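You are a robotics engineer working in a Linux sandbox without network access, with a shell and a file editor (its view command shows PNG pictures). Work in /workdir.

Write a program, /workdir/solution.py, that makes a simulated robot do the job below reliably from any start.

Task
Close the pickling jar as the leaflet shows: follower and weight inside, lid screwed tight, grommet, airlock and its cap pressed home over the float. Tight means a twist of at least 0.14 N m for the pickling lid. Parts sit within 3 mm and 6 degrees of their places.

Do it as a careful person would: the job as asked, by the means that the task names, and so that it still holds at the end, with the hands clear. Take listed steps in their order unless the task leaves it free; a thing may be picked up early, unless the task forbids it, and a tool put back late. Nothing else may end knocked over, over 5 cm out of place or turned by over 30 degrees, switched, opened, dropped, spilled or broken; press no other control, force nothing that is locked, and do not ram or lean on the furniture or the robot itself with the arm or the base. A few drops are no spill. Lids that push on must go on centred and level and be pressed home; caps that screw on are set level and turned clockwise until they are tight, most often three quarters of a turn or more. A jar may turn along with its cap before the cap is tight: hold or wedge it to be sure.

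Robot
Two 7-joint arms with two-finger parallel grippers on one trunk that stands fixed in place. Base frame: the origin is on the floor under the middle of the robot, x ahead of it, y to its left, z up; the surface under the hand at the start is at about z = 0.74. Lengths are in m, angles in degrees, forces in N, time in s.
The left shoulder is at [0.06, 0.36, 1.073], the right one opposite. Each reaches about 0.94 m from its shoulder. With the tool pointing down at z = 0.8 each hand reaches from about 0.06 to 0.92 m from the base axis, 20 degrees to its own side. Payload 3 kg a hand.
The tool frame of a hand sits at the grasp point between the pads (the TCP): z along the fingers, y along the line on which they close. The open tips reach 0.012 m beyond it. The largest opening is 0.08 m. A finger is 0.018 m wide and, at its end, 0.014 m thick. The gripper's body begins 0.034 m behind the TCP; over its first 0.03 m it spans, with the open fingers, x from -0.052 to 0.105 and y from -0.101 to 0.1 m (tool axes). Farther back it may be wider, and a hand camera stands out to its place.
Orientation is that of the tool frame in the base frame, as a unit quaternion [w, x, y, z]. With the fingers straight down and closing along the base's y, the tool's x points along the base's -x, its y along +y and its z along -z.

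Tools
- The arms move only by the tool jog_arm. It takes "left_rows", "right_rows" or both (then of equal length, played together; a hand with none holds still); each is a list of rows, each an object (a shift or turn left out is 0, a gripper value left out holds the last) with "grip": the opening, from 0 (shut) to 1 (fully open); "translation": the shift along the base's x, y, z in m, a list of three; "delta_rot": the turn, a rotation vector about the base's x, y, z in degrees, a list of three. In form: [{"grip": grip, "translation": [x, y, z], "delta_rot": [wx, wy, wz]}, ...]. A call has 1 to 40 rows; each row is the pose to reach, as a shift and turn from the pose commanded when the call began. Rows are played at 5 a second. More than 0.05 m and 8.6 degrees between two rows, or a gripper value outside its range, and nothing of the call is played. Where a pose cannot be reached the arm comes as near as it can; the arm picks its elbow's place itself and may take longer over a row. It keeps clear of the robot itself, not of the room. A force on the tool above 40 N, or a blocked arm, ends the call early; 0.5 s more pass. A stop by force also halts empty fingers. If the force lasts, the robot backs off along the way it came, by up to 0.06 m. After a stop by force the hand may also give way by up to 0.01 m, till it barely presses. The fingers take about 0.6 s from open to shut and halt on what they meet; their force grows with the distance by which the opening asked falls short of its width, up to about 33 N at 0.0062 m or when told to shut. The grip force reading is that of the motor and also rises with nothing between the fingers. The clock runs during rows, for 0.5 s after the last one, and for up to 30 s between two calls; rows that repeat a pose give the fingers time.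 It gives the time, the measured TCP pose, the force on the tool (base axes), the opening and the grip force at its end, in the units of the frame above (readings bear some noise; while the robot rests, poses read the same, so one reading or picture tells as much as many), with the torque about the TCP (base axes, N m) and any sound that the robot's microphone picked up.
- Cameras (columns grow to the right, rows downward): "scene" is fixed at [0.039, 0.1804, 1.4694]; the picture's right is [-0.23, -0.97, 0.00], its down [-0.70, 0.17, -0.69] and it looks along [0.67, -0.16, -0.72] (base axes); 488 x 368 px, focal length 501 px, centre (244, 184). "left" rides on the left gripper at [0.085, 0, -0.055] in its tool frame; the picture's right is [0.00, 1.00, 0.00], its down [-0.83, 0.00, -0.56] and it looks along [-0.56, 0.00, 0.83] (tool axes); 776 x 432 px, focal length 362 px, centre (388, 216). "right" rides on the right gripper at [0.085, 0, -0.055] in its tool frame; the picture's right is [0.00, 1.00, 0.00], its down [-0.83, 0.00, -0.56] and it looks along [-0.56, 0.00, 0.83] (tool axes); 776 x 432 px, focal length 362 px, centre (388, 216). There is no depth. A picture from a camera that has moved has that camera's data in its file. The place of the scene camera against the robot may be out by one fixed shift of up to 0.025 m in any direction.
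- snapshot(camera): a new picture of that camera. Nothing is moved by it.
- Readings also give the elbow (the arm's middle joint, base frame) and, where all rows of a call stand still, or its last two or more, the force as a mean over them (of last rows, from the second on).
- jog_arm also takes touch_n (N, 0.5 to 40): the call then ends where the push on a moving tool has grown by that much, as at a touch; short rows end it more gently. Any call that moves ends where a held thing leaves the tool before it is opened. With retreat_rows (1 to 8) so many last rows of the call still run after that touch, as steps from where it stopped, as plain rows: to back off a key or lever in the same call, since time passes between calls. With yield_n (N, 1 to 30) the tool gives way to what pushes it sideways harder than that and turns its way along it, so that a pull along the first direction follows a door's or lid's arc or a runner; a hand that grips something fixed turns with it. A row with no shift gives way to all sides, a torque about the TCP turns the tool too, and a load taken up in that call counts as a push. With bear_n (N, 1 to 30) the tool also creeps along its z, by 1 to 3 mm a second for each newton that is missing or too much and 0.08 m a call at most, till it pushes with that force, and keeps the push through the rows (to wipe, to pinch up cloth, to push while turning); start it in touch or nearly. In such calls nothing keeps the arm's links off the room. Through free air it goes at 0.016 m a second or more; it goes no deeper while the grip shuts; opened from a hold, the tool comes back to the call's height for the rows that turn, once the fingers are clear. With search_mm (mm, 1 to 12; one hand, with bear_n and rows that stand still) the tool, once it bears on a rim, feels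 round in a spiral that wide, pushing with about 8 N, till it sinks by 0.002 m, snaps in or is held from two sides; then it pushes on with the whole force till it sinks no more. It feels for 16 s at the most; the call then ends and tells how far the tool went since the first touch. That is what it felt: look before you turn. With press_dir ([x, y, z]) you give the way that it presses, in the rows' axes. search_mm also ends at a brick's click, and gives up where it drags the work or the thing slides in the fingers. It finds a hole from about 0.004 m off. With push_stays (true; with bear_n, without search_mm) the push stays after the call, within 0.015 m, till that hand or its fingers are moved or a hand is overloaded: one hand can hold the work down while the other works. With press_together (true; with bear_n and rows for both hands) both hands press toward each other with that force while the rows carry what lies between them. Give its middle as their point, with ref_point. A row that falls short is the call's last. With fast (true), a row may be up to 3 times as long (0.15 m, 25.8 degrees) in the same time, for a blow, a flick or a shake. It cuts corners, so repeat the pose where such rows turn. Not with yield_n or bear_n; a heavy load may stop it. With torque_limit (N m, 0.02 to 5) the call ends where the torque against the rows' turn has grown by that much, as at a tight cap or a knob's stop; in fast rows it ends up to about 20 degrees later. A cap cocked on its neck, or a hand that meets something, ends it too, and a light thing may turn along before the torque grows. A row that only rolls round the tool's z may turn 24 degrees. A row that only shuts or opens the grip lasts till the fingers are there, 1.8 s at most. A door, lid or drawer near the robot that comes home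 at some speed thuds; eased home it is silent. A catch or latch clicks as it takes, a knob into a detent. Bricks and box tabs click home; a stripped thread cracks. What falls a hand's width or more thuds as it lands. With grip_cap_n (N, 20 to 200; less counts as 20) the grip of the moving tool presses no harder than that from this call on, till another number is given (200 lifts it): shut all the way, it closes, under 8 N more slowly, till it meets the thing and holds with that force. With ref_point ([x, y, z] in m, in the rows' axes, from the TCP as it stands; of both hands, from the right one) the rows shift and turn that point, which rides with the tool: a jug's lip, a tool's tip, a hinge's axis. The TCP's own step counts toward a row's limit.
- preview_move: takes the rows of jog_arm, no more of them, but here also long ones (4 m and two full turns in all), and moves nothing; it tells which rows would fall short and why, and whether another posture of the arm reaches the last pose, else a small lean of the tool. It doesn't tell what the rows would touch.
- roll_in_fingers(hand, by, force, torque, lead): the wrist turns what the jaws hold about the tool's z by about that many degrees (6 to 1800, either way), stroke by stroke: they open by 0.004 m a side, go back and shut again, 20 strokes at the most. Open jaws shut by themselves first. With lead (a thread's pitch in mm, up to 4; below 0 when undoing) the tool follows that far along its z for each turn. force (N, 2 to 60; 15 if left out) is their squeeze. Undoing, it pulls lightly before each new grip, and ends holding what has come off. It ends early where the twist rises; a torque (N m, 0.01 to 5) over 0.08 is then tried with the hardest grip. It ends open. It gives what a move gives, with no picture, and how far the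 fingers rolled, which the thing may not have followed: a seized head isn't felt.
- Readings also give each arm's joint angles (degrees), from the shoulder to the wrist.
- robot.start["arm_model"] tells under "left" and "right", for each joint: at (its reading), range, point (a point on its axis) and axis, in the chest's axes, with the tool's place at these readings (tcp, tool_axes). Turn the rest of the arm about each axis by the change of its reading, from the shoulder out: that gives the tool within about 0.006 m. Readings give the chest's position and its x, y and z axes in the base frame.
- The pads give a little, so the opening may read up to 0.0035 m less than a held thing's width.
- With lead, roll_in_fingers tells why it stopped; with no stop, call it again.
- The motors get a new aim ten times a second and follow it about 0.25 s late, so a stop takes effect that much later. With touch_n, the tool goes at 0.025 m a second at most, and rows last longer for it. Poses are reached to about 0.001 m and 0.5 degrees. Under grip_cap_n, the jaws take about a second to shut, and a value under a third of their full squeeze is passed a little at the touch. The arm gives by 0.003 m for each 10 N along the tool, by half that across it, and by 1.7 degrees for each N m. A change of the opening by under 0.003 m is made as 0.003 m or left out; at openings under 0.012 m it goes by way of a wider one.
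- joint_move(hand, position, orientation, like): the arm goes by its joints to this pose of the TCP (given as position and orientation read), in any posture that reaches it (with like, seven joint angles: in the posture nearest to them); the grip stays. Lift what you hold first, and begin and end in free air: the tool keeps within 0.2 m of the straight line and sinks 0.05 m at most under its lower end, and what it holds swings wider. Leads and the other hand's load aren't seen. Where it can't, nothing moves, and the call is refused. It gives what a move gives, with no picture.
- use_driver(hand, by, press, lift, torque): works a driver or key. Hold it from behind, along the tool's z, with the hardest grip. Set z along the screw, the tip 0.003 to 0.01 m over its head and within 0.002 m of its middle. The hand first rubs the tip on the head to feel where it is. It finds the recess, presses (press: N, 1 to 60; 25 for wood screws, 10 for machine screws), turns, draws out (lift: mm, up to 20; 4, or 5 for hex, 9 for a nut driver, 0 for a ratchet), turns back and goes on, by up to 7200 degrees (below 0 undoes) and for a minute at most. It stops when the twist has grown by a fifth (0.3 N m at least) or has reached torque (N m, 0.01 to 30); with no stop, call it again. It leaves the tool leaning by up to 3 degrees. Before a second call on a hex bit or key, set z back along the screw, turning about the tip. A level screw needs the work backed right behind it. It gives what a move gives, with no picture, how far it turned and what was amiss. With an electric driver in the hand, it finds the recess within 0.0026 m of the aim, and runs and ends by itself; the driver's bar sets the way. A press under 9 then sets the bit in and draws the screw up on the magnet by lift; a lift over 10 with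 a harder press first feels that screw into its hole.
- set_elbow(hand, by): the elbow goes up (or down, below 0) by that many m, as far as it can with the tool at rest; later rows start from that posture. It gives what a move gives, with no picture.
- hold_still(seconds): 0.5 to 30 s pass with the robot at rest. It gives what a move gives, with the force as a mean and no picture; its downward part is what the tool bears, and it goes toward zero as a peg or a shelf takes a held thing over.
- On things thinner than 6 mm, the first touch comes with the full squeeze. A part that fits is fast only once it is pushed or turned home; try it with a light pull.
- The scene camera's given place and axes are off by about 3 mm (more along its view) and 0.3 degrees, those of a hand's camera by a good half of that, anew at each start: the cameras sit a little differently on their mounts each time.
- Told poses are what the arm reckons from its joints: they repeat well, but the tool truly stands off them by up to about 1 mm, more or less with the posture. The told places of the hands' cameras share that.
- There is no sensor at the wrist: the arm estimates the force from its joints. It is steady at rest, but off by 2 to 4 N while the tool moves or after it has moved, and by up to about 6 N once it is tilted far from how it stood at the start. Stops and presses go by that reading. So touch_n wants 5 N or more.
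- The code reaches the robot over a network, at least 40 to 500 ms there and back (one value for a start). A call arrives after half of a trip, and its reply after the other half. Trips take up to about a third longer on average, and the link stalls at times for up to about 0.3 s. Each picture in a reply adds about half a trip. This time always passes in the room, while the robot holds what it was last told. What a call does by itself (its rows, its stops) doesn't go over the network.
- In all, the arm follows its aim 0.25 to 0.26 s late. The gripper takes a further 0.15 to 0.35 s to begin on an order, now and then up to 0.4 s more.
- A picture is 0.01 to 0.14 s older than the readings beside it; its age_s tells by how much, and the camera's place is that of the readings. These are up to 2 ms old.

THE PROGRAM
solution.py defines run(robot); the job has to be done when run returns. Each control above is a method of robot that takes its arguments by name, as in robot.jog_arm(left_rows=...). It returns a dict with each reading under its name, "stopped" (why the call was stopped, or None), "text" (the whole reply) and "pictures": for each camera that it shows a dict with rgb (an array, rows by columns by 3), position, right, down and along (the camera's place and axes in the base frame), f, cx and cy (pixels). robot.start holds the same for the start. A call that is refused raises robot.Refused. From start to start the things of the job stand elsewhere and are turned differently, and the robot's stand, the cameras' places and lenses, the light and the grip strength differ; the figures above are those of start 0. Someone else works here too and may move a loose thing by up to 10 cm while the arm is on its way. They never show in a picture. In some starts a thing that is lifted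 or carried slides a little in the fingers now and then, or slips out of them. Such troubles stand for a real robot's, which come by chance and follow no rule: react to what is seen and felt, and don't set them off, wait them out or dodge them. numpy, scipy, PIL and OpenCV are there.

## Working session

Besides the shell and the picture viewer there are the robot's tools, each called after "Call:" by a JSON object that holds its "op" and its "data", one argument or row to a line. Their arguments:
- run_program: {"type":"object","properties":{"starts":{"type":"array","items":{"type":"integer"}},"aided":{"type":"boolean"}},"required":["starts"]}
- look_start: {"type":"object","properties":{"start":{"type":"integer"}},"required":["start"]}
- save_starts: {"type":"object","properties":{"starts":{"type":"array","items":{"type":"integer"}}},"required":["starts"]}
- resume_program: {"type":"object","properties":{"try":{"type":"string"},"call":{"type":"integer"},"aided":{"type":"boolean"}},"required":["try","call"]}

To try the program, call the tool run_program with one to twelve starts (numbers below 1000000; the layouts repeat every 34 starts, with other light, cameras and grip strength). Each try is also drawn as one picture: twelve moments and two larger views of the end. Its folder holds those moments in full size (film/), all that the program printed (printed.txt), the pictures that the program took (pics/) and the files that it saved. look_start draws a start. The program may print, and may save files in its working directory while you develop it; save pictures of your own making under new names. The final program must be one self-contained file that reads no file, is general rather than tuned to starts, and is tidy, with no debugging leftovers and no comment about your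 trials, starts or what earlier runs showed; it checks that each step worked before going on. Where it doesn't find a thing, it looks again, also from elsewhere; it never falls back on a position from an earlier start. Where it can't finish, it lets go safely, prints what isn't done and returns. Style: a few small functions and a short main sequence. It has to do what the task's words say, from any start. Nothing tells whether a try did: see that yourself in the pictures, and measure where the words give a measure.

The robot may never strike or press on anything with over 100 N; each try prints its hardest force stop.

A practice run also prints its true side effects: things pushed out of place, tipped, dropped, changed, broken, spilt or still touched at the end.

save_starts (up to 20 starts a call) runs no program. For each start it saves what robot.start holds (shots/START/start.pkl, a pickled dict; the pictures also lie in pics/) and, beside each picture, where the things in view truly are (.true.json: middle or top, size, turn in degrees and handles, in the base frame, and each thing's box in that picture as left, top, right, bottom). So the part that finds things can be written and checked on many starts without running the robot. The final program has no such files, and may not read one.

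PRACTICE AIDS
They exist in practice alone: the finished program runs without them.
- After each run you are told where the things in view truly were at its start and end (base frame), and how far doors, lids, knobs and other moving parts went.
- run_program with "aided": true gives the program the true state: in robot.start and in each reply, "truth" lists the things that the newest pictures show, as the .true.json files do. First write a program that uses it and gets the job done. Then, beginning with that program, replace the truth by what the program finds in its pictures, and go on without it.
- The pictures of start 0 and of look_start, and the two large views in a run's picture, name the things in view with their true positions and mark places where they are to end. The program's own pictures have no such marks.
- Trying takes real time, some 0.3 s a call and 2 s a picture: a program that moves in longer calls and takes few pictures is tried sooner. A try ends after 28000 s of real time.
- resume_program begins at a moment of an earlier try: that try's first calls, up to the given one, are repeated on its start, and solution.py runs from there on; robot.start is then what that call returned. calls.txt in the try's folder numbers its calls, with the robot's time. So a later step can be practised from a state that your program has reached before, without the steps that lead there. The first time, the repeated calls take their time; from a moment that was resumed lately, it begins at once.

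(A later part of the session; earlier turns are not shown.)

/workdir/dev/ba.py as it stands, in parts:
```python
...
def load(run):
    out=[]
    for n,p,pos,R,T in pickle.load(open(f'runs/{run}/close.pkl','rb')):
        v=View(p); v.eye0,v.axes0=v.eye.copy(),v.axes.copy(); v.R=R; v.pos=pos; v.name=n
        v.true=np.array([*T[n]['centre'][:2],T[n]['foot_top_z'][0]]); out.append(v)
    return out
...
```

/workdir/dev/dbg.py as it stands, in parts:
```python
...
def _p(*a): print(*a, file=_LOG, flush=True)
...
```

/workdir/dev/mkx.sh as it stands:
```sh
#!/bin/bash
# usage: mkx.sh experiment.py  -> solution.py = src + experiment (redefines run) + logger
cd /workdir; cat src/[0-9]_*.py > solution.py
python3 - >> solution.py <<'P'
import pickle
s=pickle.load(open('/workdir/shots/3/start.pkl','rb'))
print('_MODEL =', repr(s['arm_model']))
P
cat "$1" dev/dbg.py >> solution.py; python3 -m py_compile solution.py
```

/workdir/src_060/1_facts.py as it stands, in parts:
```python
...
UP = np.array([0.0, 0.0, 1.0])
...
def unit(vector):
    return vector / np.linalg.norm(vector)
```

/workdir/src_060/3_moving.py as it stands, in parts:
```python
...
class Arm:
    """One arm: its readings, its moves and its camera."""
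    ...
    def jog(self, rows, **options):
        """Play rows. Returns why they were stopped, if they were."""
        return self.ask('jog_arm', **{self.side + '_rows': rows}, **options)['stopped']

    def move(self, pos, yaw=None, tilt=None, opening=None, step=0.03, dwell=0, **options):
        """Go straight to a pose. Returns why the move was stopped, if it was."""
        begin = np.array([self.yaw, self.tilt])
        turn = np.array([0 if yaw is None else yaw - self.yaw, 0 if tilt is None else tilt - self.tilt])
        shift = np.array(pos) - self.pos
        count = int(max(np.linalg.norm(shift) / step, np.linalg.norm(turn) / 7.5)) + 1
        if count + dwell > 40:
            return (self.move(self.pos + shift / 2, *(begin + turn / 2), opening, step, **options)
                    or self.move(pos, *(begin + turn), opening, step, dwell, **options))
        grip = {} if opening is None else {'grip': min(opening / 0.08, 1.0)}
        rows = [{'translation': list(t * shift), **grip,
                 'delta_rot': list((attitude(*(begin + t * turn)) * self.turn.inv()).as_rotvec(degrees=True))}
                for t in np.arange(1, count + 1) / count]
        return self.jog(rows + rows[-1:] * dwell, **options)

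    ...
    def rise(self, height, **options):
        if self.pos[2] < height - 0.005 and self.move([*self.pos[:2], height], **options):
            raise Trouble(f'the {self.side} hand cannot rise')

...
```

```bash
cd /workdir; for f in $(grep -l "^END.*'cap': (\[[0-9., -]*0.948\]" runs/*/log.txt | grep -v 061); do echo "== $f"; tac $f | awk '/>> press cap/{print; exit} {print}' | tac | grep -v "match jar" | cut -c1-215 | sed -E 's/ E \[[^]]*\] J \[[^]]*\]//' | head -24; done; echo; f=runs/058_start21/log.txt; tac $f | awk '/>> press cap/{print; exit} {print}' | tac | grep -v "match jar" | cut -c1-215 | sed -E 's/ E \[[^]]*\] J \[[^]]*\]//' | head -24
```

```text
== runs/038_start0/log.txt
>> install follower
>> recover
#1 1.0 l [0.5871, 0.2461, 1.1293] yaw -0.0 tilt 0.0,0.0 F [0.1, 0.0, 0.0] Tz 0.0 w 0.08 g 0.1 {'grip_cap_n': 200}
#2 2.6 l [0.5866, 0.2461, 1.1644] yaw -0.0 tilt 0.0,0.0 F [2.3, 1.1, 1.7] Tz -0.07 w 0.08 g 0.0 
#3 3.5 r [0.4969, -0.2123, 1.0899] yaw -0.0 tilt -0.1,0.0 F [0.1, 0.0, -1.1] Tz 0.05 w 0.08 g 0.0 
#4 5.5 r [0.2502, -0.42, 1.3031] yaw 0.2 tilt -0.1,0.2 F [0.7, -0.1, -1.2] Tz -0.24 w 0.08 g 0.0 SWING
#5 6.5 l [0.5867, 0.2461, 1.1643] yaw 0.1 tilt -0.0,0.0 F [0.0, 0.7, 1.5] Tz 0.07 w 0.08 g 0.1 {'grip_cap_n': 200}
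#6 8.4 l [0.3996, 0.0197, 1.2] yaw -15.0 tilt 9.8,-0.0 F [1.8, 1.5, 2.1] Tz 0.1 w 0.08 g 0.1 SWING
#8 snap 
#9 12.2 l [0.42, 0.0398, 1.1998] yaw -90.0 tilt 22.0,-0.2 F [1.7, 0.5, 1.7] Tz 0.04 w 0.08 g 0.1 SWING
#11 snap 
#12 15.7 l [0.6399, 0.0201, 1.1703] yaw -89.8 tilt 22.1,-0.0 F [0.2, 0.5, 0.6] Tz -0.02 w 0.08 g 0.1 SWING
#14 snap 
#15 19.1 l [0.62, 0.1506, 1.1697] yaw -140.1 tilt 15.2,-0.1 F [0.9, -1.4, 1.5] Tz -0.02 w 0.08 g 0.1 SWING
#17 snap 
     leaflet (array([ 0.63 , -0.191]), array([-0.0348995 ,  0.99939083]))
     spot float x4 [ 0.609 -0.098] 0.82
     match float x4 s9 [ 0.6085 -0.0986  0.74  ] d [-0.5 -0.6  0. ] lean 0.0 clar 1.13 col 0.71 | truth err [-3.5  1.4  0. ] tilt 0
     spot cap x4 [0.579 0.07 ] 0.96
     match cap x4 s9 [0.5795 0.0703 0.74  ] d [0.5 0.3 0. ] lean 0.0 clar 1.56 col 0.87 | truth err [-3.5  1.3  0.2] tilt 0
     spot grommet x4 [ 0.711 -0.029] 0.84
     match grommet x4 s9 [ 0.7099 -0.029   0.74  ] d [-1.1  0.   0. ] lean 0.0 clar 1.08 col 0.71 | truth err [-4.1  1.   0. ] tilt 0
     spot lid x4 [ 0.567 -0.023] 0.93
     match lid x4 s9 [ 0.5672 -0.0236  0.74  ] d [ 0.2 -0.6  0. ] lean 0.0 clar 0.86 col 0.84 | truth err [-3.8  1.4  0. ] tilt 0
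== runs/038_start20/log.txt
>> install follower
>> recover
#1 1.0 l [0.4856, 0.1985, 1.0914] yaw -0.0 tilt 0.0,0.0 F [0.1, 0.1, 0.0] Tz 0.03 w 0.0799 g 0.1 {'grip_cap_n': 200}
#2 2.5 l [0.4854, 0.199, 1.1268] yaw -0.0 tilt -0.1,0.0 F [0.4, -0.5, -0.5] Tz 0.09 w 0.0799 g 0.0 
#3 5.4 r [0.2499, -0.42, 1.3032] yaw -0.1 tilt 0.0,0.0 F [1.1, -0.5, 0.1] Tz 0.05 w 0.0799 g 0.0 SWING
#4 6.3 l [0.4855, 0.1989, 1.1265] yaw -0.0 tilt 0.0,0.0 F [0.3, -0.3, -0.5] Tz 0.03 w 0.0799 g 0.0 {'grip_cap_n': 200}
#5 8.0 l [0.3993, 0.0202, 1.2006] yaw -14.9 tilt 9.8,-0.0 F [1.3, 0.0, 0.7] Tz 0.04 w 0.0799 g 0.1 SWING
#7 snap 
#8 11.7 l [0.4197, 0.0397, 1.2003] yaw -90.2 tilt 22.0,0.1 F [-0.5, -0.7, -0.7] Tz 0.04 w 0.0799 g 0.1 SWING
#10 snap 
#11 15.1 l [0.6405, 0.0206, 1.1692] yaw -89.9 tilt 21.9,-0.2 F [-0.9, -0.5, 0.7] Tz 0.08 w 0.0799 g 0.1 SWING
#13 snap 
#14 18.4 l [0.6201, 0.1501, 1.17] yaw -140.1 tilt 14.9,0.0 F [-0.2, -0.9, 0.1] Tz 0.14 w 0.0799 g 0.1 SWING
#16 snap 
     leaflet (array([ 0.606, -0.176]), array([0.0348995 , 0.99939083]))
     spot float x4 [ 0.543 -0.035] 0.89
     match float x4 s9 [ 0.5423 -0.0345  0.74  ] d [-0.7  0.5  0. ] lean 0.0 clar 1.16 col 0.75 | truth err [-1.7 -1.5  0. ] tilt 0
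     spot cap x4 [0.399 0.043] 0.97
     match cap x4 s9 [0.3975 0.0433 0.74  ] d [-1.5  0.3  0. ] lean 0.0 clar 1.51 col 0.89 | truth err [-2.5 -0.7  0.2] tilt 0
     spot grommet x4 [0.459 0.202] 0.84
     match grommet x4 s9 [0.4598 0.2036 0.74  ] d [0.8 1.6 0. ] lean 0.0 clar 1.20 col 0.76 | truth err [-1.2 -0.4  0. ] tilt 0
     spot lid x4 [0.762 0.022] 0.92
     match lid x4 s9 [0.764  0.0226 0.74  ] d [2.  0.6 0. ] lean 0.0 clar 0.90 col 0.83 | truth err [-1.  -2.4  0. ] tilt 0
     spot weight x4 [0.864 0.046] 0.90
== runs/038_start22/log.txt
>> install follower
>> recover
#1 1.0 l [0.5117, 0.339, 1.1012] yaw -0.0 tilt 0.0,0.0 F [0.0, 0.0, 0.0] Tz 0.0 w 0.08 g 0.0 {'grip_cap_n': 200}
#2 2.7 l [0.5111, 0.339, 1.1362] yaw -0.0 tilt 0.0,0.0 F [-1.8, 1.3, 0.5] Tz -0.2 w 0.08 g 0.0 
#3 3.8 r [0.5742, -0.1037, 1.0899] yaw -0.0 tilt -0.0,-0.1 F [0.3, 1.4, 1.1] Tz -0.05 w 0.08 g 0.1 
#4 6.4 r [0.2495, -0.4202, 1.3032] yaw -0.0 tilt -0.3,-0.1 F [1.2, 0.9, 0.1] Tz -0.01 w 0.08 g 0.1 SWING
#5 7.4 l [0.5111, 0.3389, 1.136] yaw -0.0 tilt 0.0,0.0 F [-2.2, 1.2, 0.9] Tz -0.18 w 0.08 g 0.0 {'grip_cap_n': 200}
#6 9.5 l [0.3995, 0.0194, 1.2002] yaw -15.1 tilt 10.0,0.1 F [-2.6, 0.1, 0.6] Tz -0.17 w 0.08 g 0.0 SWING
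#8 snap 
#9 13.6 l [0.4197, 0.0404, 1.2] yaw -89.9 tilt 22.1,0.3 F [-1.7, 0.5, -0.9] Tz 0.06 w 0.08 g 0.0 SWING
#11 snap 
#12 17.3 l [0.64, 0.0199, 1.1701] yaw -90.0 tilt 22.0,-0.2 F [-1.1, -1.5, 0.3] Tz -0.02 w 0.08 g 0.0 SWING
#14 snap 
#15 21.0 l [0.6204, 0.1502, 1.1697] yaw -140.1 tilt 14.9,0.1 F [-1.3, 1.0, 1.9] Tz -0.04 w 0.08 g 0.0 SWING
#17 snap 
     leaflet (array([ 0.654, -0.116]), array([-0.30901699,  0.95105652]))
     spot float x4 [0.669 0.121] 0.79
     match float x4 s9 [0.6697 0.1216 0.74  ] d [0.7 0.6 0. ] lean 0.0 clar 1.01 col 0.69 | truth err [-2.3  3.6  0. ] tilt 0
     spot cap x4 [0.507 0.067] 0.94
     match cap x4 s9 [0.5082 0.0678 0.74  ] d [1.2 0.8 0. ] lean 0.0 clar 1.26 col 0.86 | truth err [-1.8  2.8  0.2] tilt 0
     spot grommet x4 [0.699 0.199] 0.79
     match grommet x4 s9 [0.7    0.2004 0.74  ] d [1.  1.4 0. ] lean 0.0 clar 0.97 col 0.69 | truth err [-2.   2.4  0. ] tilt 0
     spot lid x4 [0.837 0.145] 0.81
     match lid x4 s9 [0.8421 0.1476 0.74  ] d [5.1 2.6 0. ] lean 0.0 clar 0.68 col 0.75 | truth err [-3.9  2.6  0. ] tilt 0
== runs/038_start33/log.txt
>> install follower
>> recover
#1 1.1 l [0.6126, 0.2848, 1.0509] yaw -0.0 tilt 0.0,0.0 F [-0.1, 0.0, 0.0] Tz 0.0 w 0.08 g 0.0 {'grip_cap_n': 200}
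#2 3.0 l [0.6125, 0.285, 1.0857] yaw -0.0 tilt 0.0,0.0 F [-0.2, -0.7, -1.6] Tz -0.06 w 0.08 g 0.0 
#3 4.2 r [0.4726, -0.2268, 1.0901] yaw -0.1 tilt 0.0,0.0 F [1.5, 0.5, -1.6] Tz 0.03 w 0.08 g 0.0 
#4 6.2 r [0.25, -0.4198, 1.3031] yaw -0.0 tilt -0.3,0.0 F [-0.2, 0.7, -0.9] Tz 0.1 w 0.08 g 0.1 SWING
#5 7.4 l [0.6126, 0.285, 1.0856] yaw -0.0 tilt 0.0,0.0 F [0.1, -0.6, -0.7] Tz -0.08 w 0.08 g 0.1 {'grip_cap_n': 200}
#6 9.8 l [0.3994, 0.0195, 1.2002] yaw -15.1 tilt 9.9,-0.0 F [-0.1, 0.4, 0.3] Tz -0.03 w 0.08 g 0.0 SWING
#8 snap 
#9 14.4 l [0.4202, 0.0401, 1.2] yaw -89.9 tilt 21.8,0.0 F [-1.9, -1.3, -0.7] Tz -0.01 w 0.08 g 0.0 SWING
#11 snap 
#12 18.8 l [0.6405, 0.0197, 1.1692] yaw -90.1 tilt 21.8,-0.0 F [-2.3, -0.1, -0.5] Tz -0.06 w 0.08 g 0.0 SWING
#14 snap 
#15 23.1 l [0.6197, 0.1501, 1.1698] yaw -139.9 tilt 15.1,-0.0 F [0.0, -0.7, -0.1] Tz 0.02 w 0.08 g 0.0 SWING
#17 snap 
     leaflet (array([ 0.606, -0.161]), array([-0.0348995 ,  0.99939083]))
     spot float x4 [0.474 0.136] 0.86
     match float x4 s9 [0.4728 0.1372 0.74  ] d [-1.2  1.2  0. ] lean 0.0 clar 1.24 col 0.68 | truth err [ 1.8 -0.8  0. ] tilt 0
     spot cap x4 [ 0.345 -0.086] 0.97
     match cap x4 s9 [ 0.3448 -0.0856  0.74  ] d [-0.2  0.4  0. ] lean 0.0 clar 1.55 col 0.85 | truth err [2.8 0.4 0.2] tilt 0
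     spot grommet x4 [ 0.756 -0.113] 0.83
     match grommet x4 s9 [ 0.7556 -0.1123  0.74  ] d [-0.4  0.7  0. ] lean 0.0 clar 1.19 col 0.67 | truth err [-0.4  0.7  0. ] tilt 0
     spot lid x4 [0.522 0.07 ] 0.93
     match lid x4 s9 [0.5206 0.0711 0.74  ] d [-1.4  1.1  0. ] lean 0.0 clar 0.91 col 0.83 | truth err [ 0.6 -0.9  0. ] tilt 0

>> press cap
#956 2207.5 l [0.7652, 0.1299, 0.9966] yaw -108.0 tilt -0.1,0.1 F [-0.8, -2.0, 1.3] Tz -0.22 w 0.0 g 28.7 
#957 2208.2 l [0.7648, 0.1286, 0.9929] yaw -108.0 tilt -0.1,0.2 F [-1.3, -0.5, 1.1] Tz -0.02 w 0.0 g 28.7 {'touch_n': 15}
#958 2209.2 l [0.7646, 0.1298, 0.9826] yaw -107.5 tilt 0.5,-0.2 F [-0.9, -0.7, 1.2] Tz 0.1 w 0.0 g 28.3 {'touch_n': 7}
#959 2210.2 l [0.7645, 0.1294, 0.9767] yaw -107.8 tilt -0.1,0.2 F [-1.2, -0.2, 0.3] Tz 0.02 w 0.0 g 29.0 {'touch_n': 7}
#960 2211.0 l [0.7658, 0.1295, 0.9738] yaw -107.8 tilt -0.1,0.2 F [-0.3, -1.5, -0.8] Tz -0.02 w 0.0 g 28.4 {'touch_n': 7}
#961 2211.8 l [0.7641, 0.1293, 0.9707] yaw -108.0 tilt 0.1,-0.5 F [-1.7, -1.0, -1.9] Tz 0.15 w 0.0 g 29.0 {'touch_n': 7}
#962 2213.5 l [0.7643, 0.1291, 0.966] yaw -108.0 tilt 0.0,0.2 F [-0.5, -0.7, -0.3] Tz 0.02 w 0.0 g 29.0 {'touch_n': 6} stopped in row 6 (left hand): the force on t
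#963 2215.1 l [0.7643, 0.1289, 0.966] yaw -108.0 tilt 0.0,0.2 F [-0.2, -0.9, 0.0] Tz 0.02 w 0.0 g 28.5 
#964 2216.7 l [0.7644, 0.1288, 0.966] yaw -108.0 tilt 0.0,0.2 F [-0.7, -0.3, -0.2] Tz 0.03 w 0.0 g 29.1 
#965 2218.2 l [0.7644, 0.1288, 0.966] yaw -108.0 tilt 0.0,0.2 F [-0.2, -0.5, -0.4] Tz -0.02 w 0.0 g 29.0 
#966 2219.8 l [0.7643, 0.1288, 0.966] yaw -108.0 tilt 0.0,0.2 F [-1.5, -0.1, -0.4] Tz 0.03 w 0.0 g 28.5 
#967 2221.4 l [0.7642, 0.1291, 0.9655] yaw -108.0 tilt -0.1,0.1 F [-2.3, -0.9, -1.6] Tz -0.07 w 0.0 g 28.9  heard: snap
#968 2223.0 l [0.7639, 0.1291, 1.001] yaw -108.0 tilt -0.1,0.2 F [-0.7, -2.1, -0.8] Tz -0.18 w 0.0 g 28.4 
>> find_on_jar cap
#969 2226.0 l [0.7889, 0.121, 1.0013] yaw -17.5 tilt 0.1,-0.2 F [-1.7, -0.7, -0.2] Tz -0.1 w 0.0798 g 0.0 
#970 2226.8 l [0.7878, 0.1208, 0.996] yaw -18.6 tilt 0.2,-0.2 F [-0.5, -1.0, 0.4] Tz -0.05 w 0.0798 g 0.0 {'touch_n': 15}
#972 snap 
#973 2231.5 l [0.7573, 0.1061, 0.9963] yaw -108.1 tilt 0.0,0.2 F [0.5, -1.5, -1.8] Tz -0.03 w 0.0798 g 0.0 
#975 snap 
     match cap x2 s7 [0.7644 0.1296 0.9406] d [-0.1  0.2 -3.9] lean 0.0 clar 1.62 col 0.97 | truth err [0.4 0.6 0.9] tilt 0
>> withdraw
#976 2235.1 l [0.7573, 0.1061, 0.9963] yaw -108.1 tilt 0.0,0.2 F [0.8, -1.6, -1.0] Tz -0.05 w 0.0798 g 0.1 {'grip_cap_n': 200}
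#977 2236.6 l [0.7571, 0.1058, 1.0309] yaw -108.1 tilt 0.0,0.2 F [-0.8, -0.9, -1.9] Tz -0.23 w 0.0798 g 0.0 
```

```bash
cd /workdir; for s in 0 20 22 33; do f=runs/038_start$s/log.txt; echo "== $f"; grep -n "heard: snap\|heard: pop\|>> install" $f | cut -c1-60,170-260 | sed -E 's/ [lr] \[.*heard/ heard/' | tr '\n' ';'; echo; tail -22 $f | cut -c1-260 | sed -E 's/ E \[[^]]*\] J \[[^]]*\]//'; done | cut -c1-420; sed -n 270,400p runs/060_start239/calls.txt | awk '{printf "%s:%s ", $1, substr($4,1,4)}'
```

```text
== runs/038_start0/log.txt
1:>> install follower;168:>> install weight;207:>> install lid;384:>> install grommet;436:#334 639.7 l [0.4088, 0.0456, 0.9119] yaw -132.1 tilt 0.p;448:>> install airlock;641:#477 858.5 l [0.4092, 0.0455, 0.9621] yaw -132.2 tilt 0.nap;652:>> install float;736:>> install cap;
     spot cap x7 [ 0.417 -0.428] 0.30
     match cap x7 s9 [ 0.4146 -0.4313  0.74  ] d [-2.4 -3.3  0. ] lean 0.0 clar 0.16 col 0.09 | truth err [   4.6 -476.3 -201.7] tilt 0
     spot lid x7 [0.414 0.049] 0.45
     match lid x7 s9 [0.4082 0.0459 0.867 ] d [-5.8 -3.1  0. ] lean 0.0 clar 0.55 col 0.52 | truth err [-1.8  0.9  0. ] tilt 0
>> find_on_jar cap
#804 1430.2 l [0.4264, 0.0304, 1.0292] yaw -42.2 tilt 0.2,-0.2 F [2.3, -1.1, 0.5] Tz 0.21 w 0.08 g 0.1 
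#805 1432.1 l [0.4271, 0.0293, 0.9968] yaw -42.2 tilt 0.2,-0.2 F [2.4, -0.1, 1.1] Tz 0.1 w 0.08 g 0.1 {'touch_n': 15}
#807 snap 
     match lid x1 s12 [0.4091 0.0462 0.867 ] d [0.9 0.3 0. ] lean 0.0 clar 0.41 col 0.55 | truth err [-0.9  1.2  0. ] tilt 0
#808 1436.4 l [0.3923, 0.0277, 0.9967] yaw -132.1 tilt -0.2,0.5 F [2.2, 0.0, 1.7] Tz 0.14 w 0.08 g 0.0 
#810 snap 
     match lid x1 s12 [0.4095 0.0464 0.867 ] d [0.4 0.2 0. ] lean 0.0 clar 0.38 col 0.53 | truth err [-0.5  1.4  0. ] tilt 0
     match jar x1 s12 [0.3976 0.0445 0.74  ] d [-11.6  -1.6   0. ] lean 0.0 clar 0.26 col 0.18 | truth err [-12.4  -0.5   0. ] tilt 0
!! TROUBLE find_on_jar the jar is not where it was
PRINT Trouble with the cap: the jar is not where it was
>> withdraw
#811 1438.8 l [0.3925, 0.0277, 0.9967] yaw -131.8 tilt -0.2,0.5 F [2.3, 0.1, 1.6] Tz 0.13 w 0.08 g 0.0 {'grip_cap_n': 200}
#812 1440.4 l [0.3924, 0.0281, 1.0315] yaw -131.8 tilt -0.0,-0.3 F [1.3, -1.9, -1.2] Tz -0.07 w 0.08 g 0.1 
#813 1441.4 l [0.392, 0.0275, 1.09] yaw -131.8 tilt -0.0,-0.3 F [2.2, -2.5, -0.3] Tz -0.06 w 0.08 g 0.2 
#814 1443.9 l [0.2496, 0.4208, 1.3028] yaw 0.2 tilt -0.1,0.1 F [1.2, -1.1, 0.2] Tz 0.12 w 0.08 g 0.0 SWING
PRINT Not done: cap
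END {'jar': ([0.41, 0.045, 0.81], 0), 'follower': ([0.41, 0.046, 0.863], 0), 'weight': ([0.41, 0.047, 0.861], 0), 'float': ([0.41, 0.046, 0.929], 0), 'lid': ([0.41, 0.045, 0.878], 0), 'grommet': ([0.41, 0.045, 0.89], 0), 'airlock': ([0.41, 0.045, 0.916], 0), '
== runs/038_start20/log.txt
1:>> install follower;162:>> install weight;201:>> install lid;340:>> install grommet;394:#305 575.6 l [0.5946, 0.0517, 0.912] yaw -120.0 tilt -0.nap;406:>> install airlock;505:#386 698.3 l [0.5943, 0.0518, 0.9621] yaw -119.7 tilt 0.snap;516:>> install float;704:>> install cap;
#708 1213.9 l [0.4495, 0.2, 1.15] yaw -30.1 tilt 19.9,0.0 F [-0.2, -1.1, 1.3] Tz 0.0 w 0.0799 g 0.0 SWING
#710 snap 
     leaflet (array([ 0.606, -0.176]), array([0.0348995 , 0.99939083]))
     spot cap x7 [ 0.366 -0.407] 0.27
     match cap x7 s9 [ 0.3697 -0.4032  0.74  ] d [3.7 3.8 0. ] lean 0.0 clar 0.17 col 0.19 | truth err [-225.3 -454.2 -201.7] tilt 0
     spot lid x7 [0.591 0.055] 0.46
     match lid x7 s9 [0.5937 0.0504 0.867 ] d [ 2.7 -4.6  0. ] lean 0.0 clar 0.54 col 0.51 | truth err [-0.3 -0.6  0. ] tilt 0
>> find_on_jar cap
#711 1221.1 l [0.6148, 0.0372, 1.0305] yaw -29.8 tilt 0.4,0.0 F [-0.9, 0.5, 1.9] Tz 0.06 w 0.0799 g 0.1 
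#712 1223.0 l [0.616, 0.0385, 0.9963] yaw -30.1 tilt -0.1,0.0 F [-0.4, 0.2, 2.3] Tz 0.15 w 0.0799 g 0.1 {'touch_n': 15}
#714 snap 
     match lid x1 s12 [0.5942 0.0511 0.867 ] d [0.5 0.7 0. ] lean 0.0 clar 0.40 col 0.54 | truth err [0.2 0.1 0. ] tilt 0
     match jar x1 s12 [0.5944 0.048  0.74  ] d [ 0.8 -2.4  0. ] lean 0.0 clar 0.28 col 0.20 | truth err [ 0.4 -3.   0. ] tilt 0
!! TROUBLE find_on_jar the jar is not where it was
PRINT Trouble with the cap: the jar is not where it was
>> withdraw
#715 1225.3 l [0.616, 0.0386, 0.9964] yaw -30.1 tilt -0.1,0.0 F [-0.5, 0.1, 2.4] Tz 0.15 w 0.0799 g 0.0 {'grip_cap_n': 200}
#716 1226.8 l [0.6155, 0.0384, 1.0305] yaw -30.1 tilt -0.1,0.0 F [0.0, 0.1, 1.1] Tz -0.23 w 0.0799 g 0.1 
#717 1227.8 l [0.6157, 0.0388, 1.0901] yaw -30.1 tilt -0.1,0.0 F [-0.7, -0.6, -0.3] Tz 0.14 w 0.0799 g 0.0 
#718 1230.7 l [0.2494, 0.42, 1.3033] yaw -0.0 tilt 0.1,0.0 F [-0.2, -0.5, 1.6] Tz -0.01 w 0.0799 g 0.1 SWING
PRINT Not done: cap
END {'jar': ([0.594, 0.051, 0.81], 0), 'follower': ([0.594, 0.053, 0.863], 0), 'weight': ([0.594, 0.053, 0.861], 0), 'float': ([0.595, 0.052, 0.929], 0), 'lid': ([0.594, 0.051, 0.878], 0), 'grommet': ([0.594, 0.051, 0.89], 0), 'airlock': ([0.594, 0.051, 0.916]
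== runs/038_start22/log.txt
1:>> install follower;140:>> install weight;179:>> install lid;351:>> install grommet;404:#305 595.5 l [0.7353, 0.0184, 0.9125] yaw -116.7 tilt 0.snap;416:>> install airlock;516:#387 745.9 l [0.7356, 0.0183, 0.9623] yaw -116.7 tilt 0. snap;527:>> install float;712:>> install cap;
#714 1317.1 l [0.45, 0.2001, 1.15] yaw -29.8 tilt 19.8,-0.0 F [-1.7, 1.1, 0.3] Tz 0.1 w 0.08 g 0.0 SWING
#716 snap 
     leaflet (array([ 0.654, -0.119]), array([-0.30901699,  0.95105652]))
     spot cap x7 [ 0.414 -0.488] 0.24
     match cap x7 s9 [ 0.4247 -0.4863  0.74  ] d [10.7  1.7  0. ] lean 0.0 clar 0.09 col 0.04 | truth err [-310.3 -504.3 -201.7] tilt 0
     spot lid x7 [0.726 0.025] 0.57
     match lid x7 s9 [0.7353 0.0193 0.867 ] d [ 9.3 -5.7  0. ] lean 0.0 clar 0.50 col 0.61 | truth err [-0.7  1.3  0. ] tilt 0
>> find_on_jar cap
#717 1325.0 l [0.7573, 0.0079, 1.0301] yaw -27.1 tilt 0.3,0.3 F [-3.3, 0.3, 0.4] Tz 0.02 w 0.08 g 0.1 
#718 1327.0 l [0.7581, 0.0078, 0.9962] yaw -26.6 tilt 0.1,-0.1 F [-0.8, 1.5, 1.5] Tz 0.1 w 0.08 g 0.0 {'touch_n': 15}
#720 snap 
     match lid x1 s12 [0.734 0.019 0.867] d [-1.3 -0.3  0. ] lean 0.0 clar 0.38 col 0.52 | truth err [-2.  1.  0.] tilt 0
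     match jar x1 s12 [0.736  0.0156 0.74  ] d [ 0.7 -3.7  0. ] lean 0.0 clar 0.26 col 0.19 | truth err [-0.  -2.4  0. ] tilt 0
!! TROUBLE find_on_jar the jar is not where it was
PRINT Trouble with the cap: the jar is not where it was
>> withdraw
#721 1329.7 l [0.7577, 0.0079, 0.9966] yaw -26.6 tilt 0.1,-0.1 F [-1.0, 1.2, 1.2] Tz 0.03 w 0.08 g 0.1 {'grip_cap_n': 200}
#722 1331.3 l [0.758, 0.0082, 1.0309] yaw -26.6 tilt 0.1,-0.1 F [-2.7, 0.4, 0.2] Tz -0.04 w 0.08 g 0.0 
#723 1332.5 l [0.7566, 0.0083, 1.0648] yaw -26.6 tilt -0.3,0.2 F [-2.4, 0.8, 0.3] Tz 0.05 w 0.08 g 0.0  left hand out of reach, approached as far as the arm can: row 2 (row 2: the arm is stretched; short by 0.0
#724 1336.7 l [0.2497, 0.4201, 1.3032] yaw -0.3 tilt -0.2,-0.1 F [-1.9, -0.5, -0.4] Tz -0.1 w 0.08 g 0.0 SWING
PRINT Not done: cap
END {'jar': ([0.736, 0.018, 0.81], 0), 'follower': ([0.734, 0.017, 0.863], 0), 'weight': ([0.734, 0.017, 0.861], 0), 'float': ([0.736, 0.019, 0.929], 0), 'lid': ([0.736, 0.018, 0.878], 0), 'grommet': ([0.736, 0.018, 0.89], 0), 'airlock': ([0.736, 0.018, 0.916]
== runs/038_start33/log.txt
1:>> install follower;169:>> install weight;209:>> install lid;345:>> install grommet;427:#334 764.5 r [0.6899, -0.0163, 0.9117] yaw 118.5 tilt -0: snap;439:>> install airlock;492:#385 858.6 r [0.6877, -0.0167, 0.9614] yaw 118.7 tilt -0rd: snap;503:>> install float;543:>> install cap;
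#590 1230.1 l [0.4503, 0.1998, 1.1505] yaw -30.0 tilt 19.8,0.1 F [-0.3, -2.7, 0.7] Tz -0.09 w 0.08 g 0.1 SWING
#592 snap 
     leaflet (array([ 0.603, -0.161]), array([-0.0348995 ,  0.99939083]))
     spot cap x7 [ 0.384 -0.383] 0.15
     match cap x7 s9 [ 0.38   -0.3861  0.74  ] d [-4.  -3.1  0. ] lean 0.0 clar 0.19 col 0.18 | truth err [-308.  -370.1 -201.7] tilt 0
     spot lid x7 [ 0.681 -0.011] 0.53
     match lid x7 s9 [ 0.6889 -0.016   0.867 ] d [ 7.9 -5.   0. ] lean 0.0 clar 0.49 col 0.59 | truth err [ 0.9 -0.   0. ] tilt 0
>> find_on_jar cap
#593 1238.8 l [0.7102, -0.0287, 1.0299] yaw -30.9 tilt 0.3,0.2 F [-0.8, -1.9, 0.5] Tz -0.18 w 0.08 g 0.0 
#594 1241.0 l [0.7109, -0.0288, 0.9966] yaw -31.0 tilt -0.1,-0.1 F [-0.6, -2.3, 0.8] Tz -0.05 w 0.08 g 0.0 {'touch_n': 15}
#596 snap 
     match lid x1 s12 [ 0.6878 -0.0154  0.867 ] d [-1.1  0.6  0. ] lean 0.0 clar 0.38 col 0.51 | truth err [-0.2  0.6  0. ] tilt 0
     match jar x1 s12 [ 0.6903 -0.012   0.74  ] d [1.4 4.  0. ] lean 0.0 clar 0.25 col 0.20 | truth err [2.3 4.  0. ] tilt 0
!! TROUBLE find_on_jar the jar is not where it was
PRINT Trouble with the cap: the jar is not where it was
>> withdraw
#597 1244.1 l [0.7109, -0.0288, 0.9967] yaw -31.0 tilt -0.1,-0.1 F [-0.5, -2.2, 0.7] Tz -0.06 w 0.08 g 0.2 {'grip_cap_n': 200}
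#598 1246.0 l [0.7108, -0.0283, 1.0312] yaw -31.0 tilt -0.1,-0.1 F [-0.6, -1.7, -1.3] Tz -0.23 w 0.08 g 0.1 
#599 1247.2 l [0.7104, -0.0291, 1.0902] yaw -31.0 tilt -0.1,-0.1 F [-0.6, -2.3, -0.1] Tz -0.12 w 0.08 g 0.0 
#600 1251.1 l [0.2505, 0.4195, 1.303] yaw -0.1 tilt -0.2,0.1 F [-0.6, -3.2, 0.1] Tz -0.12 w 0.08 g 0.0 SWING
PRINT Not done: cap
END {'jar': ([0.688, -0.016, 0.81], 0), 'follower': ([0.688, -0.015, 0.863], 0), 'weight': ([0.688, -0.014, 0.861], 0), 'float': ([0.687, -0.016, 0.929], 0), 'lid': ([0.688, -0.016, 0.878], 0), 'grommet': ([0.688, -0.016, 0.89], 0), 'airlock': ([0.688, -0.016,
270:jog_ 271:hold 272:snap 273:jog_ 274:hold 275:snap 276:jog_ 277:jog_ 278:jog_ 279:jog_ 280:jog_ 281:jog_ 282:jog_ 283:jog_ 284:jog_ 285:jog_ 286:jog_ 287:jog_ 288:jog_ 289:jog_ 290:jog_ 291:jog_ 292:jog_ 293:hold 294:snap 295:jog_ 296:hold 297:snap 298:jog_ 299:jog_ 300:join 301:jog_ 302:jog_ 303:hold 304:snap 305:jog_ 306:jog_ 307:jog_ 308:jog_ 309:jog_ 310:jog_ 311:jog_ 312:jog_ 313:jog_ 314:jog_ 315:jog_ 316:join 317:jog_ 318:join 319:hold 320:snap 321:join 322:hold 323:snap 324:join 325:hold 326:snap 327:join 328:hold 329:snap 330:join 331:join 332:jog_ 333:jog_ 334:hold 335:snap 336:jog_ 337:jog_ 338:join 339:jog_ 340:jog_ 341:hold 342:snap 343:jog_ 344:jog_ 345:join 346:jog_ 347:jog_ 348:hold 349:snap 350:jog_ 351:jog_ 352:join 353:jog_ 354:jog_ 355:hold 356:snap 357:jog_ 358:jog_ 359:join 360:jog_ 361:jog_ 362:hold 363:snap 364:jog_ 365:jog_ 366:jog_ 367:jog_ 368:jog_ 369:jog_ 370:jog_ 371:jog_ 372:hold 373:snap 374:jog_ 375:jog_ 376:jog_ 377:jog_ 378:jog_ 379:jog_ 380:jog_ 381:jog_ 382:jog_ 383:jog_ 384:hold 385:snap 386:jog_ 387:hold 388:snap 389:jog_ 390:jog_ 391:jog_ 392:jog_ 393:jog_ 394:jog_ 395:jog_ 396:jog_ 397:jog_ 398:jog_ 399:jog_ 400:jog_ 
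```

```bash
cd /workdir; awk 'NR>1{printf "%s:%s(%.1f) ", $1, substr($4,1,4), $2-p} {p=$2}' runs/060_start239/calls.txt | tr ' ' '\n' | sed -n '255,315p;360,412p' | tr '\n' ' '; echo; grep -ohE "heard: [a-z, ]+" runs/*/log.txt | sort | uniq -c; ls runs/060_start239/pics | head -100 | tr '\n' ' '; cat runs/060_start239/pics/$(ls runs/060_start239/pics | grep json | tail -1)
```

```text
256:jog_(1.2) 257:jog_(2.0) 258:jog_(3.1) 259:hold(1.2) 260:snap(0.3) 261:jog_(5.0) 262:jog_(1.2) 263:jog_(0.9) 264:jog_(1.0) 265:jog_(1.9) 266:jog_(2.6) 267:jog_(1.5) 268:jog_(1.8) 269:jog_(0.9) 270:jog_(3.2) 271:hold(1.3) 272:snap(0.3) 273:jog_(4.2) 274:hold(1.3) 275:snap(0.2) 276:jog_(3.3) 277:jog_(0.9) 278:jog_(1.2) 279:jog_(1.2) 280:jog_(0.9) 281:jog_(1.0) 282:jog_(1.9) 283:jog_(1.7) 284:jog_(1.7) 285:jog_(1.8) 286:jog_(1.7) 287:jog_(1.8) 288:jog_(1.7) 289:jog_(1.9) 290:jog_(1.7) 291:jog_(3.2) 292:jog_(1.1) 293:hold(1.3) 294:snap(0.3) 295:jog_(4.3) 296:hold(1.2) 297:snap(0.3) 298:jog_(3.2) 299:jog_(1.4) 300:join(3.0) 301:jog_(1.3) 302:jog_(8.0) 303:hold(1.2) 304:snap(0.2) 305:jog_(2.6) 306:jog_(1.3) 307:jog_(0.9) 308:jog_(1.0) 309:jog_(2.0) 310:jog_(1.1) 311:jog_(1.4) 312:jog_(1.5) 313:jog_(1.8) 314:jog_(1.5) 315:jog_(1.4) 316:join(2.1) 361:jog_(7.9) 362:hold(1.3) 363:snap(0.3) 364:jog_(2.6) 365:jog_(1.2) 366:jog_(0.9) 367:jog_(1.0) 368:jog_(1.9) 369:jog_(1.1) 370:jog_(2.2) 371:jog_(3.2) 372:hold(1.2) 373:snap(0.2) 374:jog_(4.3) 375:jog_(1.2) 376:jog_(0.9) 377:jog_(1.0) 378:jog_(1.5) 379:jog_(18.6) 380:jog_(2.2) 381:jog_(1.7) 382:jog_(1.0) 383:jog_(3.1) 384:hold(1.3) 385:snap(0.3) 386:jog_(3.9) 387:hold(1.2) 388:snap(0.3) 389:jog_(3.9) 390:jog_(1.3) 391:jog_(1.2) 392:jog_(1.1) 393:jog_(0.9) 394:jog_(1.0) 395:jog_(1.7) 396:jog_(1.7) 397:jog_(1.8) 398:jog_(1.7) 399:jog_(1.8) 400:jog_(1.8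) 401:jog_(1.8) 402:jog_(3.2) 403:hold(1.2) 404:snap(0.2) 405:jog_(3.9) 406:hold(1.2) 407:snap(0.3) 408:jog_(3.1) 409:jog_(1.6) 410:join(4.1) 411:jog_(1.8) 412:jog_(9.1) 413:hold(1.3) 
      4 heard: pop
    242 heard: snap
      1 heard: snap hardest press of base, trunk or arm so far
      1 heard: snap stopped in row 
      1 heard: snap, pop
      9 heard: thud
      4 heard: thud stopped 
     17 heard: thud stopped in row 
      6 heard: thud, thud
      1 heard: thud, thud stopped in row 
      1 heard: thud, thud, thud
000_left.json 000_left.png 000_right.json 000_right.png 000_scene.json 000_scene.png 008_left.json 008_left.png 012_left.json 012_left.png 016_left.json 016_left.png 019_left.json 019_left.png 026_left.json 026_left.png 030_left.json 030_left.png 034_left.json 034_left.png 038_left.json 038_left.png 049_right.json 049_right.png 053_right.json 053_right.png 057_right.json 057_right.png 061_right.json 061_right.png 073_left.json 073_left.png 086_left.json 086_left.png 104_left.json 104_left.png 115_left.json 115_left.png 127_left.json 127_left.png 130_left.json 130_left.png 140_right.json 140_right.png 151_right.json 151_right.png 161_right.json 161_right.png 164_right.json 164_right.png 173_right.json 173_right.png 184_right.json 184_right.png 196_right.json 196_right.png 199_right.json 199_right.png 234_right.json 234_right.png 237_right.json 237_right.png 281_right.json 281_right.png 285_right.json 285_right.png 292_right.json 292_right.png 303_right.json 303_right.png 316_right.json 316_right.png 319_right.json 319_right.png 339_right.json 339_right.png 342_right.json 342_right.png 350_right.json 350_right.png 366_left.json 366_left.png 369_left.json 369_left.png 373_left.json 373_left.png 376_left.json 376_left.png 383_right.json 383_right.png 390_right.json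 390_right.png 398_right.json 398_right.png 405_right.json 405_right.png 413_right.json 413_right.png 423_right.json 423_right.png {"position": [0.6618, -0.151, 1.0507], "right": [-0.9088, -0.4173, -0.0001], "down": [-0.3437, 0.7485, 0.5672], "along": [-0.2365, 0.5155, -0.8236], "f": 361.8, "cx": 388.0, "cy": 216.0, "age_s": 0.088}
```

```bash
cd /workdir; cat > dev/x37.py <<'P'


def run(robot):
    _p('START', robot.start['text'][:900].replace('\n', ' | '))
    robot.start.setdefault('arm_model', _MODEL)
    arm = Arm(robot, 'right')

    def show(tag):
        robot.snapshot(camera='scene'); robot.snapshot(camera='right')
        _p('====', tag, arm.snaps, {k: (_T[k]['centre'], _T[k]['tilt'], _T[k].get('foot_top_z')) for k in ('cap', 'airlock', 'float', 'grommet') if k in _T})
    way = 0.12 * unit((arm.shoulder - arm.pos) * [1, 1, 0]) - UP
    for depth in (0.005, 0.007, 0.009):
        arm.jog([{'translation': list(t * depth * way)} for t in (0.5, 1, 1, 0.5, 0)])
    show('three pushes')
    for depth in (0.007, 0.009, 0.011, 0.013, 0.015):
        arm.jog([{'translation': list(t * depth * way)} for t in (0.5, 1, 1, 0.5, 0)])
        show(f'pressed {depth}')
    arm.rise(arm.pos[2] + 0.035, step=0.008)
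    show('lifted')
P
dev/mkx.sh dev/x37.py; grep -h -B8 -A3 "heard: snap, pop" runs/*/log.txt | cut -c1-260 | sed -E 's/ E \[[^]]*\] J \[[^]]*\]//'; grep -l "heard: snap, pop" runs/*/log.txt
```

```text
#308 483.8 l [0.5614, -0.2064, 0.9995] yaw -138.3 tilt 0.5,-0.1 F [0.7, 1.5, 0.0] Tz 0.01 w 0.0531 g 0.0 
#309 485.1 l [0.5606, -0.2062, 0.9907] yaw -138.4 tilt -0.2,-0.1 F [1.1, -1.4, 0.2] Tz 0.01 w 0.0 g 33.6 
#310 486.1 l [0.5602, -0.206, 0.9829] yaw -138.4 tilt -0.2,-0.1 F [0.1, -1.2, 1.5] Tz 0.18 w 0.0 g 33.3 {'touch_n': 7}
#311 487.1 l [0.5605, -0.2068, 0.9777] yaw -138.3 tilt 0.2,0.2 F [-0.5, -0.3, -0.1] Tz 0.02 w 0.0 g 32.7 {'touch_n': 7}
#312 487.9 l [0.5594, -0.2064, 0.9749] yaw -138.4 tilt -0.3,0.0 F [0.1, 0.8, 0.9] Tz 0.11 w 0.0 g 33.5 {'touch_n': 7}
#313 488.6 l [0.5608, -0.2073, 0.9736] yaw -138.4 tilt 0.4,-0.3 F [-1.3, 2.1, 3.9] Tz 0.17 w 0.0 g 32.6 {'touch_n': 7}
#314 490.4 l [0.5607, -0.2063, 0.9665] yaw -138.4 tilt 0.2,0.1 F [0.2, -1.1, 3.0] Tz 0.15 w 0.0 g 33.2 {'touch_n': 6} stopped in row 6 (left hand): the force on the tool changed by as much as was asked; the commanded pose now lies on the row's line, as far alo
#315 492.1 l [0.5612, -0.2063, 0.966] yaw -138.4 tilt 0.2,0.4 F [-0.3, -1.0, 14.8] Tz 0.1 w 0.0 g 33.1 {'bear_n': 15}
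#316 493.9 l [0.5615, -0.2069, 0.9648] yaw -138.5 tilt -0.1,0.7 F [-4.9, 1.4, 29.1] Tz 0.0 w 0.0 g 32.7 {'bear_n': 30} heard: snap, pop
#317 495.4 l [0.5607, -0.2054, 0.9829] yaw -138.5 tilt -0.1,-0.4 F [0.1, -0.9, 1.6] Tz 0.07 w 0.0 g 33.2  heard: snap
#318 497.0 l [0.5419, -0.2236, 0.992] yaw -138.6 tilt 0.3,-0.1 F [0.3, -1.1, -1.1] Tz 0.16 w 0.0 g 33.5 
#320 snap
runs/017_start5/log.txt
```

Call:
{"op": "resume_program", "data": {
  "try": "060_start239",
  "call": 475,
  "aided": true
}}

```text
start 239: the program ran to its end; ended at 1017 s after 23 calls; force stops 0; side effects: none; picture: runs/062_start239/film.png
truly, at the start (base frame, m): pickling jar middle [0.626, -0.103, 0.81], turned 179.0 degrees; pickle follower middle [0.692, 0.026, 0.755], turned -126.0 degrees; pickling weight middle [0.761, -0.144, 0.749], turned -145.0 degrees; airlock float middle [0.536, 0.013, 0.755], turned 77.0 degrees; pickling lid middle [0.79, 0.02, 0.751], turned -125.0 degrees; rubber grommet middle [0.48, -0.019, 0.749], turned 6.0 degrees; airlock middle [0.484, -0.136, 0.777], turned -176.0 degrees; airlock cap middle [0.393, -0.058, 0.746], turned 66.0 degrees; pickling jar leaflet middle [0.645, -0.384, 0.873], turned -173.0 degrees; drying block middle [0.484, -0.136, 0.75], turned -176.0 degrees
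truly, at the end (base frame, m): pickling jar middle [0.635, -0.097, 0.81], turned 151.0 degrees; pickle follower middle [0.636, -0.096, 0.863], turned 153.0 degrees; pickling weight middle [0.637, -0.096, 0.861], turned -83.0 degrees; airlock float middle [0.636, -0.097, 0.929], turned -166.0 degrees; pickling lid middle [0.635, -0.097, 0.878], turned 106.0 degrees; rubber grommet middle [0.635, -0.097, 0.89], turned 94.0 degrees; airlock middle [0.635, -0.097, 0.916], turned -82.0 degrees; airlock cap middle [0.635, -0.097, 0.946], turned 137.0 degrees; drying block middle [0.484, -0.135, 0.75], turned -176.0 degrees; pickling jar leaflet middle [0.645, -0.384, 0.873], turned -173.0 degrees
```

```bash
cd /workdir; cp src_060/solution_final.py solution.py; cut -c1-420 runs/062_start239/log.txt | sed -E 's/ E \[[^]]*\] J \[[^]]*\]//' | grep -v " snap $"; grep -n "snap" runs/062_start239/log.txt | grep -v "^[0-9]*:#[0-9]* snap $" | cut -c1-80
```

```text
START clock: 995.4 | left_position: [0.2499, 0.42, 1.3032] | left_orientation: [0.002, 0.0, 1.0, -0.001] | left_force: [0.0, -0.4, 0.9] | left_wrist_torque: [-0.08, 0.0, 0.04] | left_width: 0.0801 | left_grasp_force: 0.0 | left_joint angles: [-16.9, -58.5, -0.3, 129.8, -0.1, 108.6, -17.1] | left_elbow: [-0.157, 0.2949, 1.308] | right_position: [0.6355, -0.0957, 0.9655] | right_orientation: [-0.001, 0.841, -0.54, 0.00
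#1 997.1 r [0.635, -0.0962, 0.9655] yaw 114.1 tilt 0.0,-0.2 F [1.7, -1.2, -0.3] Tz 0.07 w 0.0 g 23.0 
#2 998.8 r [0.6348, -0.0964, 0.9658] yaw 114.1 tilt 0.0,-0.2 F [0.7, -1.2, -0.3] Tz 0.03 w 0.0 g 22.9 
#3 1000.6 r [0.6349, -0.0963, 0.9654] yaw 114.1 tilt 0.0,-0.2 F [2.5, -1.6, -3.5] Tz -0.1 w 0.0 g 22.7  heard: snap
==== three pushes 1 {'cap': ([0.635, -0.097, 0.946], 0, [0.94, 0.953]), 'airlock': ([0.635, -0.097, 0.916], 0, [0.883, 0.949]), 'float': ([0.636, -0.097, 0.929], 0, [0.914, 0.944]), 'grommet': ([0.635, -0.097, 0.89], 0, [0.881, 0.899])}
#6 1003.3 r [0.6346, -0.0965, 0.9654] yaw 114.1 tilt 0.0,-0.2 F [2.7, -2.5, -1.6] Tz -0.04 w 0.0 g 21.9 
==== pressed 0.007 1 {'cap': ([0.635, -0.097, 0.946], 0, [0.94, 0.953]), 'airlock': ([0.635, -0.097, 0.916], 0, [0.883, 0.949]), 'float': ([0.636, -0.097, 0.929], 0, [0.914, 0.944]), 'grommet': ([0.635, -0.097, 0.89], 0, [0.881, 0.899])}
#9 1005.9 r [0.6346, -0.0965, 0.9655] yaw 114.1 tilt 0.0,-0.2 F [1.5, -0.2, -2.0] Tz 0.0 w 0.0 g 22.3 
==== pressed 0.009 1 {'cap': ([0.635, -0.097, 0.946], 0, [0.94, 0.953]), 'airlock': ([0.635, -0.097, 0.916], 0, [0.883, 0.949]), 'float': ([0.636, -0.097, 0.929], 0, [0.914, 0.944]), 'grommet': ([0.635, -0.097, 0.89], 0, [0.881, 0.899])}
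#12 1008.4 r [0.6347, -0.0965, 0.9653] yaw 114.1 tilt 0.0,-0.2 F [2.3, -1.0, -2.2] Tz -0.03 w 0.0 g 23.2 
==== pressed 0.011 1 {'cap': ([0.635, -0.097, 0.946], 0, [0.94, 0.953]), 'airlock': ([0.635, -0.097, 0.916], 0, [0.883, 0.949]), 'float': ([0.636, -0.097, 0.929], 0, [0.914, 0.944]), 'grommet': ([0.635, -0.097, 0.89], 0, [0.881, 0.899])}
#15 1010.9 r [0.635, -0.0965, 0.9653] yaw 114.1 tilt 0.0,-0.2 F [2.0, -0.1, 0.1] Tz -0.11 w 0.0 g 22.4 
==== pressed 0.013 1 {'cap': ([0.635, -0.097, 0.946], 0, [0.94, 0.953]), 'airlock': ([0.635, -0.097, 0.916], 0, [0.883, 0.949]), 'float': ([0.636, -0.097, 0.929], 0, [0.914, 0.944]), 'grommet': ([0.635, -0.097, 0.89], 0, [0.881, 0.899])}
#18 1013.5 r [0.635, -0.0966, 0.9654] yaw 114.1 tilt 0.0,-0.2 F [1.2, -0.5, -1.5] Tz -0.11 w 0.0 g 23.4 
==== pressed 0.015 1 {'cap': ([0.635, -0.097, 0.946], 0, [0.94, 0.953]), 'airlock': ([0.635, -0.097, 0.916], 0, [0.883, 0.949]), 'float': ([0.636, -0.097, 0.929], 0, [0.914, 0.944]), 'grommet': ([0.635, -0.097, 0.89], 0, [0.881, 0.899])}
#21 1016.0 r [0.6347, -0.0966, 1.0008] yaw 114.1 tilt 0.0,-0.2 F [2.7, -1.4, -2.1] Tz 0.07 w 0.0 g 23.2 
==== lifted 1 {'cap': ([0.635, -0.097, 0.946], 0, [0.94, 0.953]), 'airlock': ([0.635, -0.097, 0.916], 0, [0.883, 0.949]), 'float': ([0.636, -0.097, 0.929], 0, [0.914, 0.944]), 'grommet': ([0.635, -0.097, 0.89], 0, [0.881, 0.899])}
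END {'jar': ([0.635, -0.097, 0.81], 0), 'follower': ([0.636, -0.096, 0.863], 0), 'weight': ([0.637, -0.096, 0.861], 0), 'float': ([0.636, -0.097, 0.929], 0), 'lid': ([0.635, -0.097, 0.878], 0), 'grommet': ([0.635, -0.097, 0.89], 0), 'airlock': ([0.635, -0.097, 0.916], 0), 'cap': ([0.635, -0.097, 0.946], 0), 'block': ([0.484, -0.135, 0.75], 0)}
4:#3 1000.6 r [0.6349, -0.0963, 0.9654] yaw 114.1 tilt 0.0,-0.2 F [2.5, -1.6, -3
```

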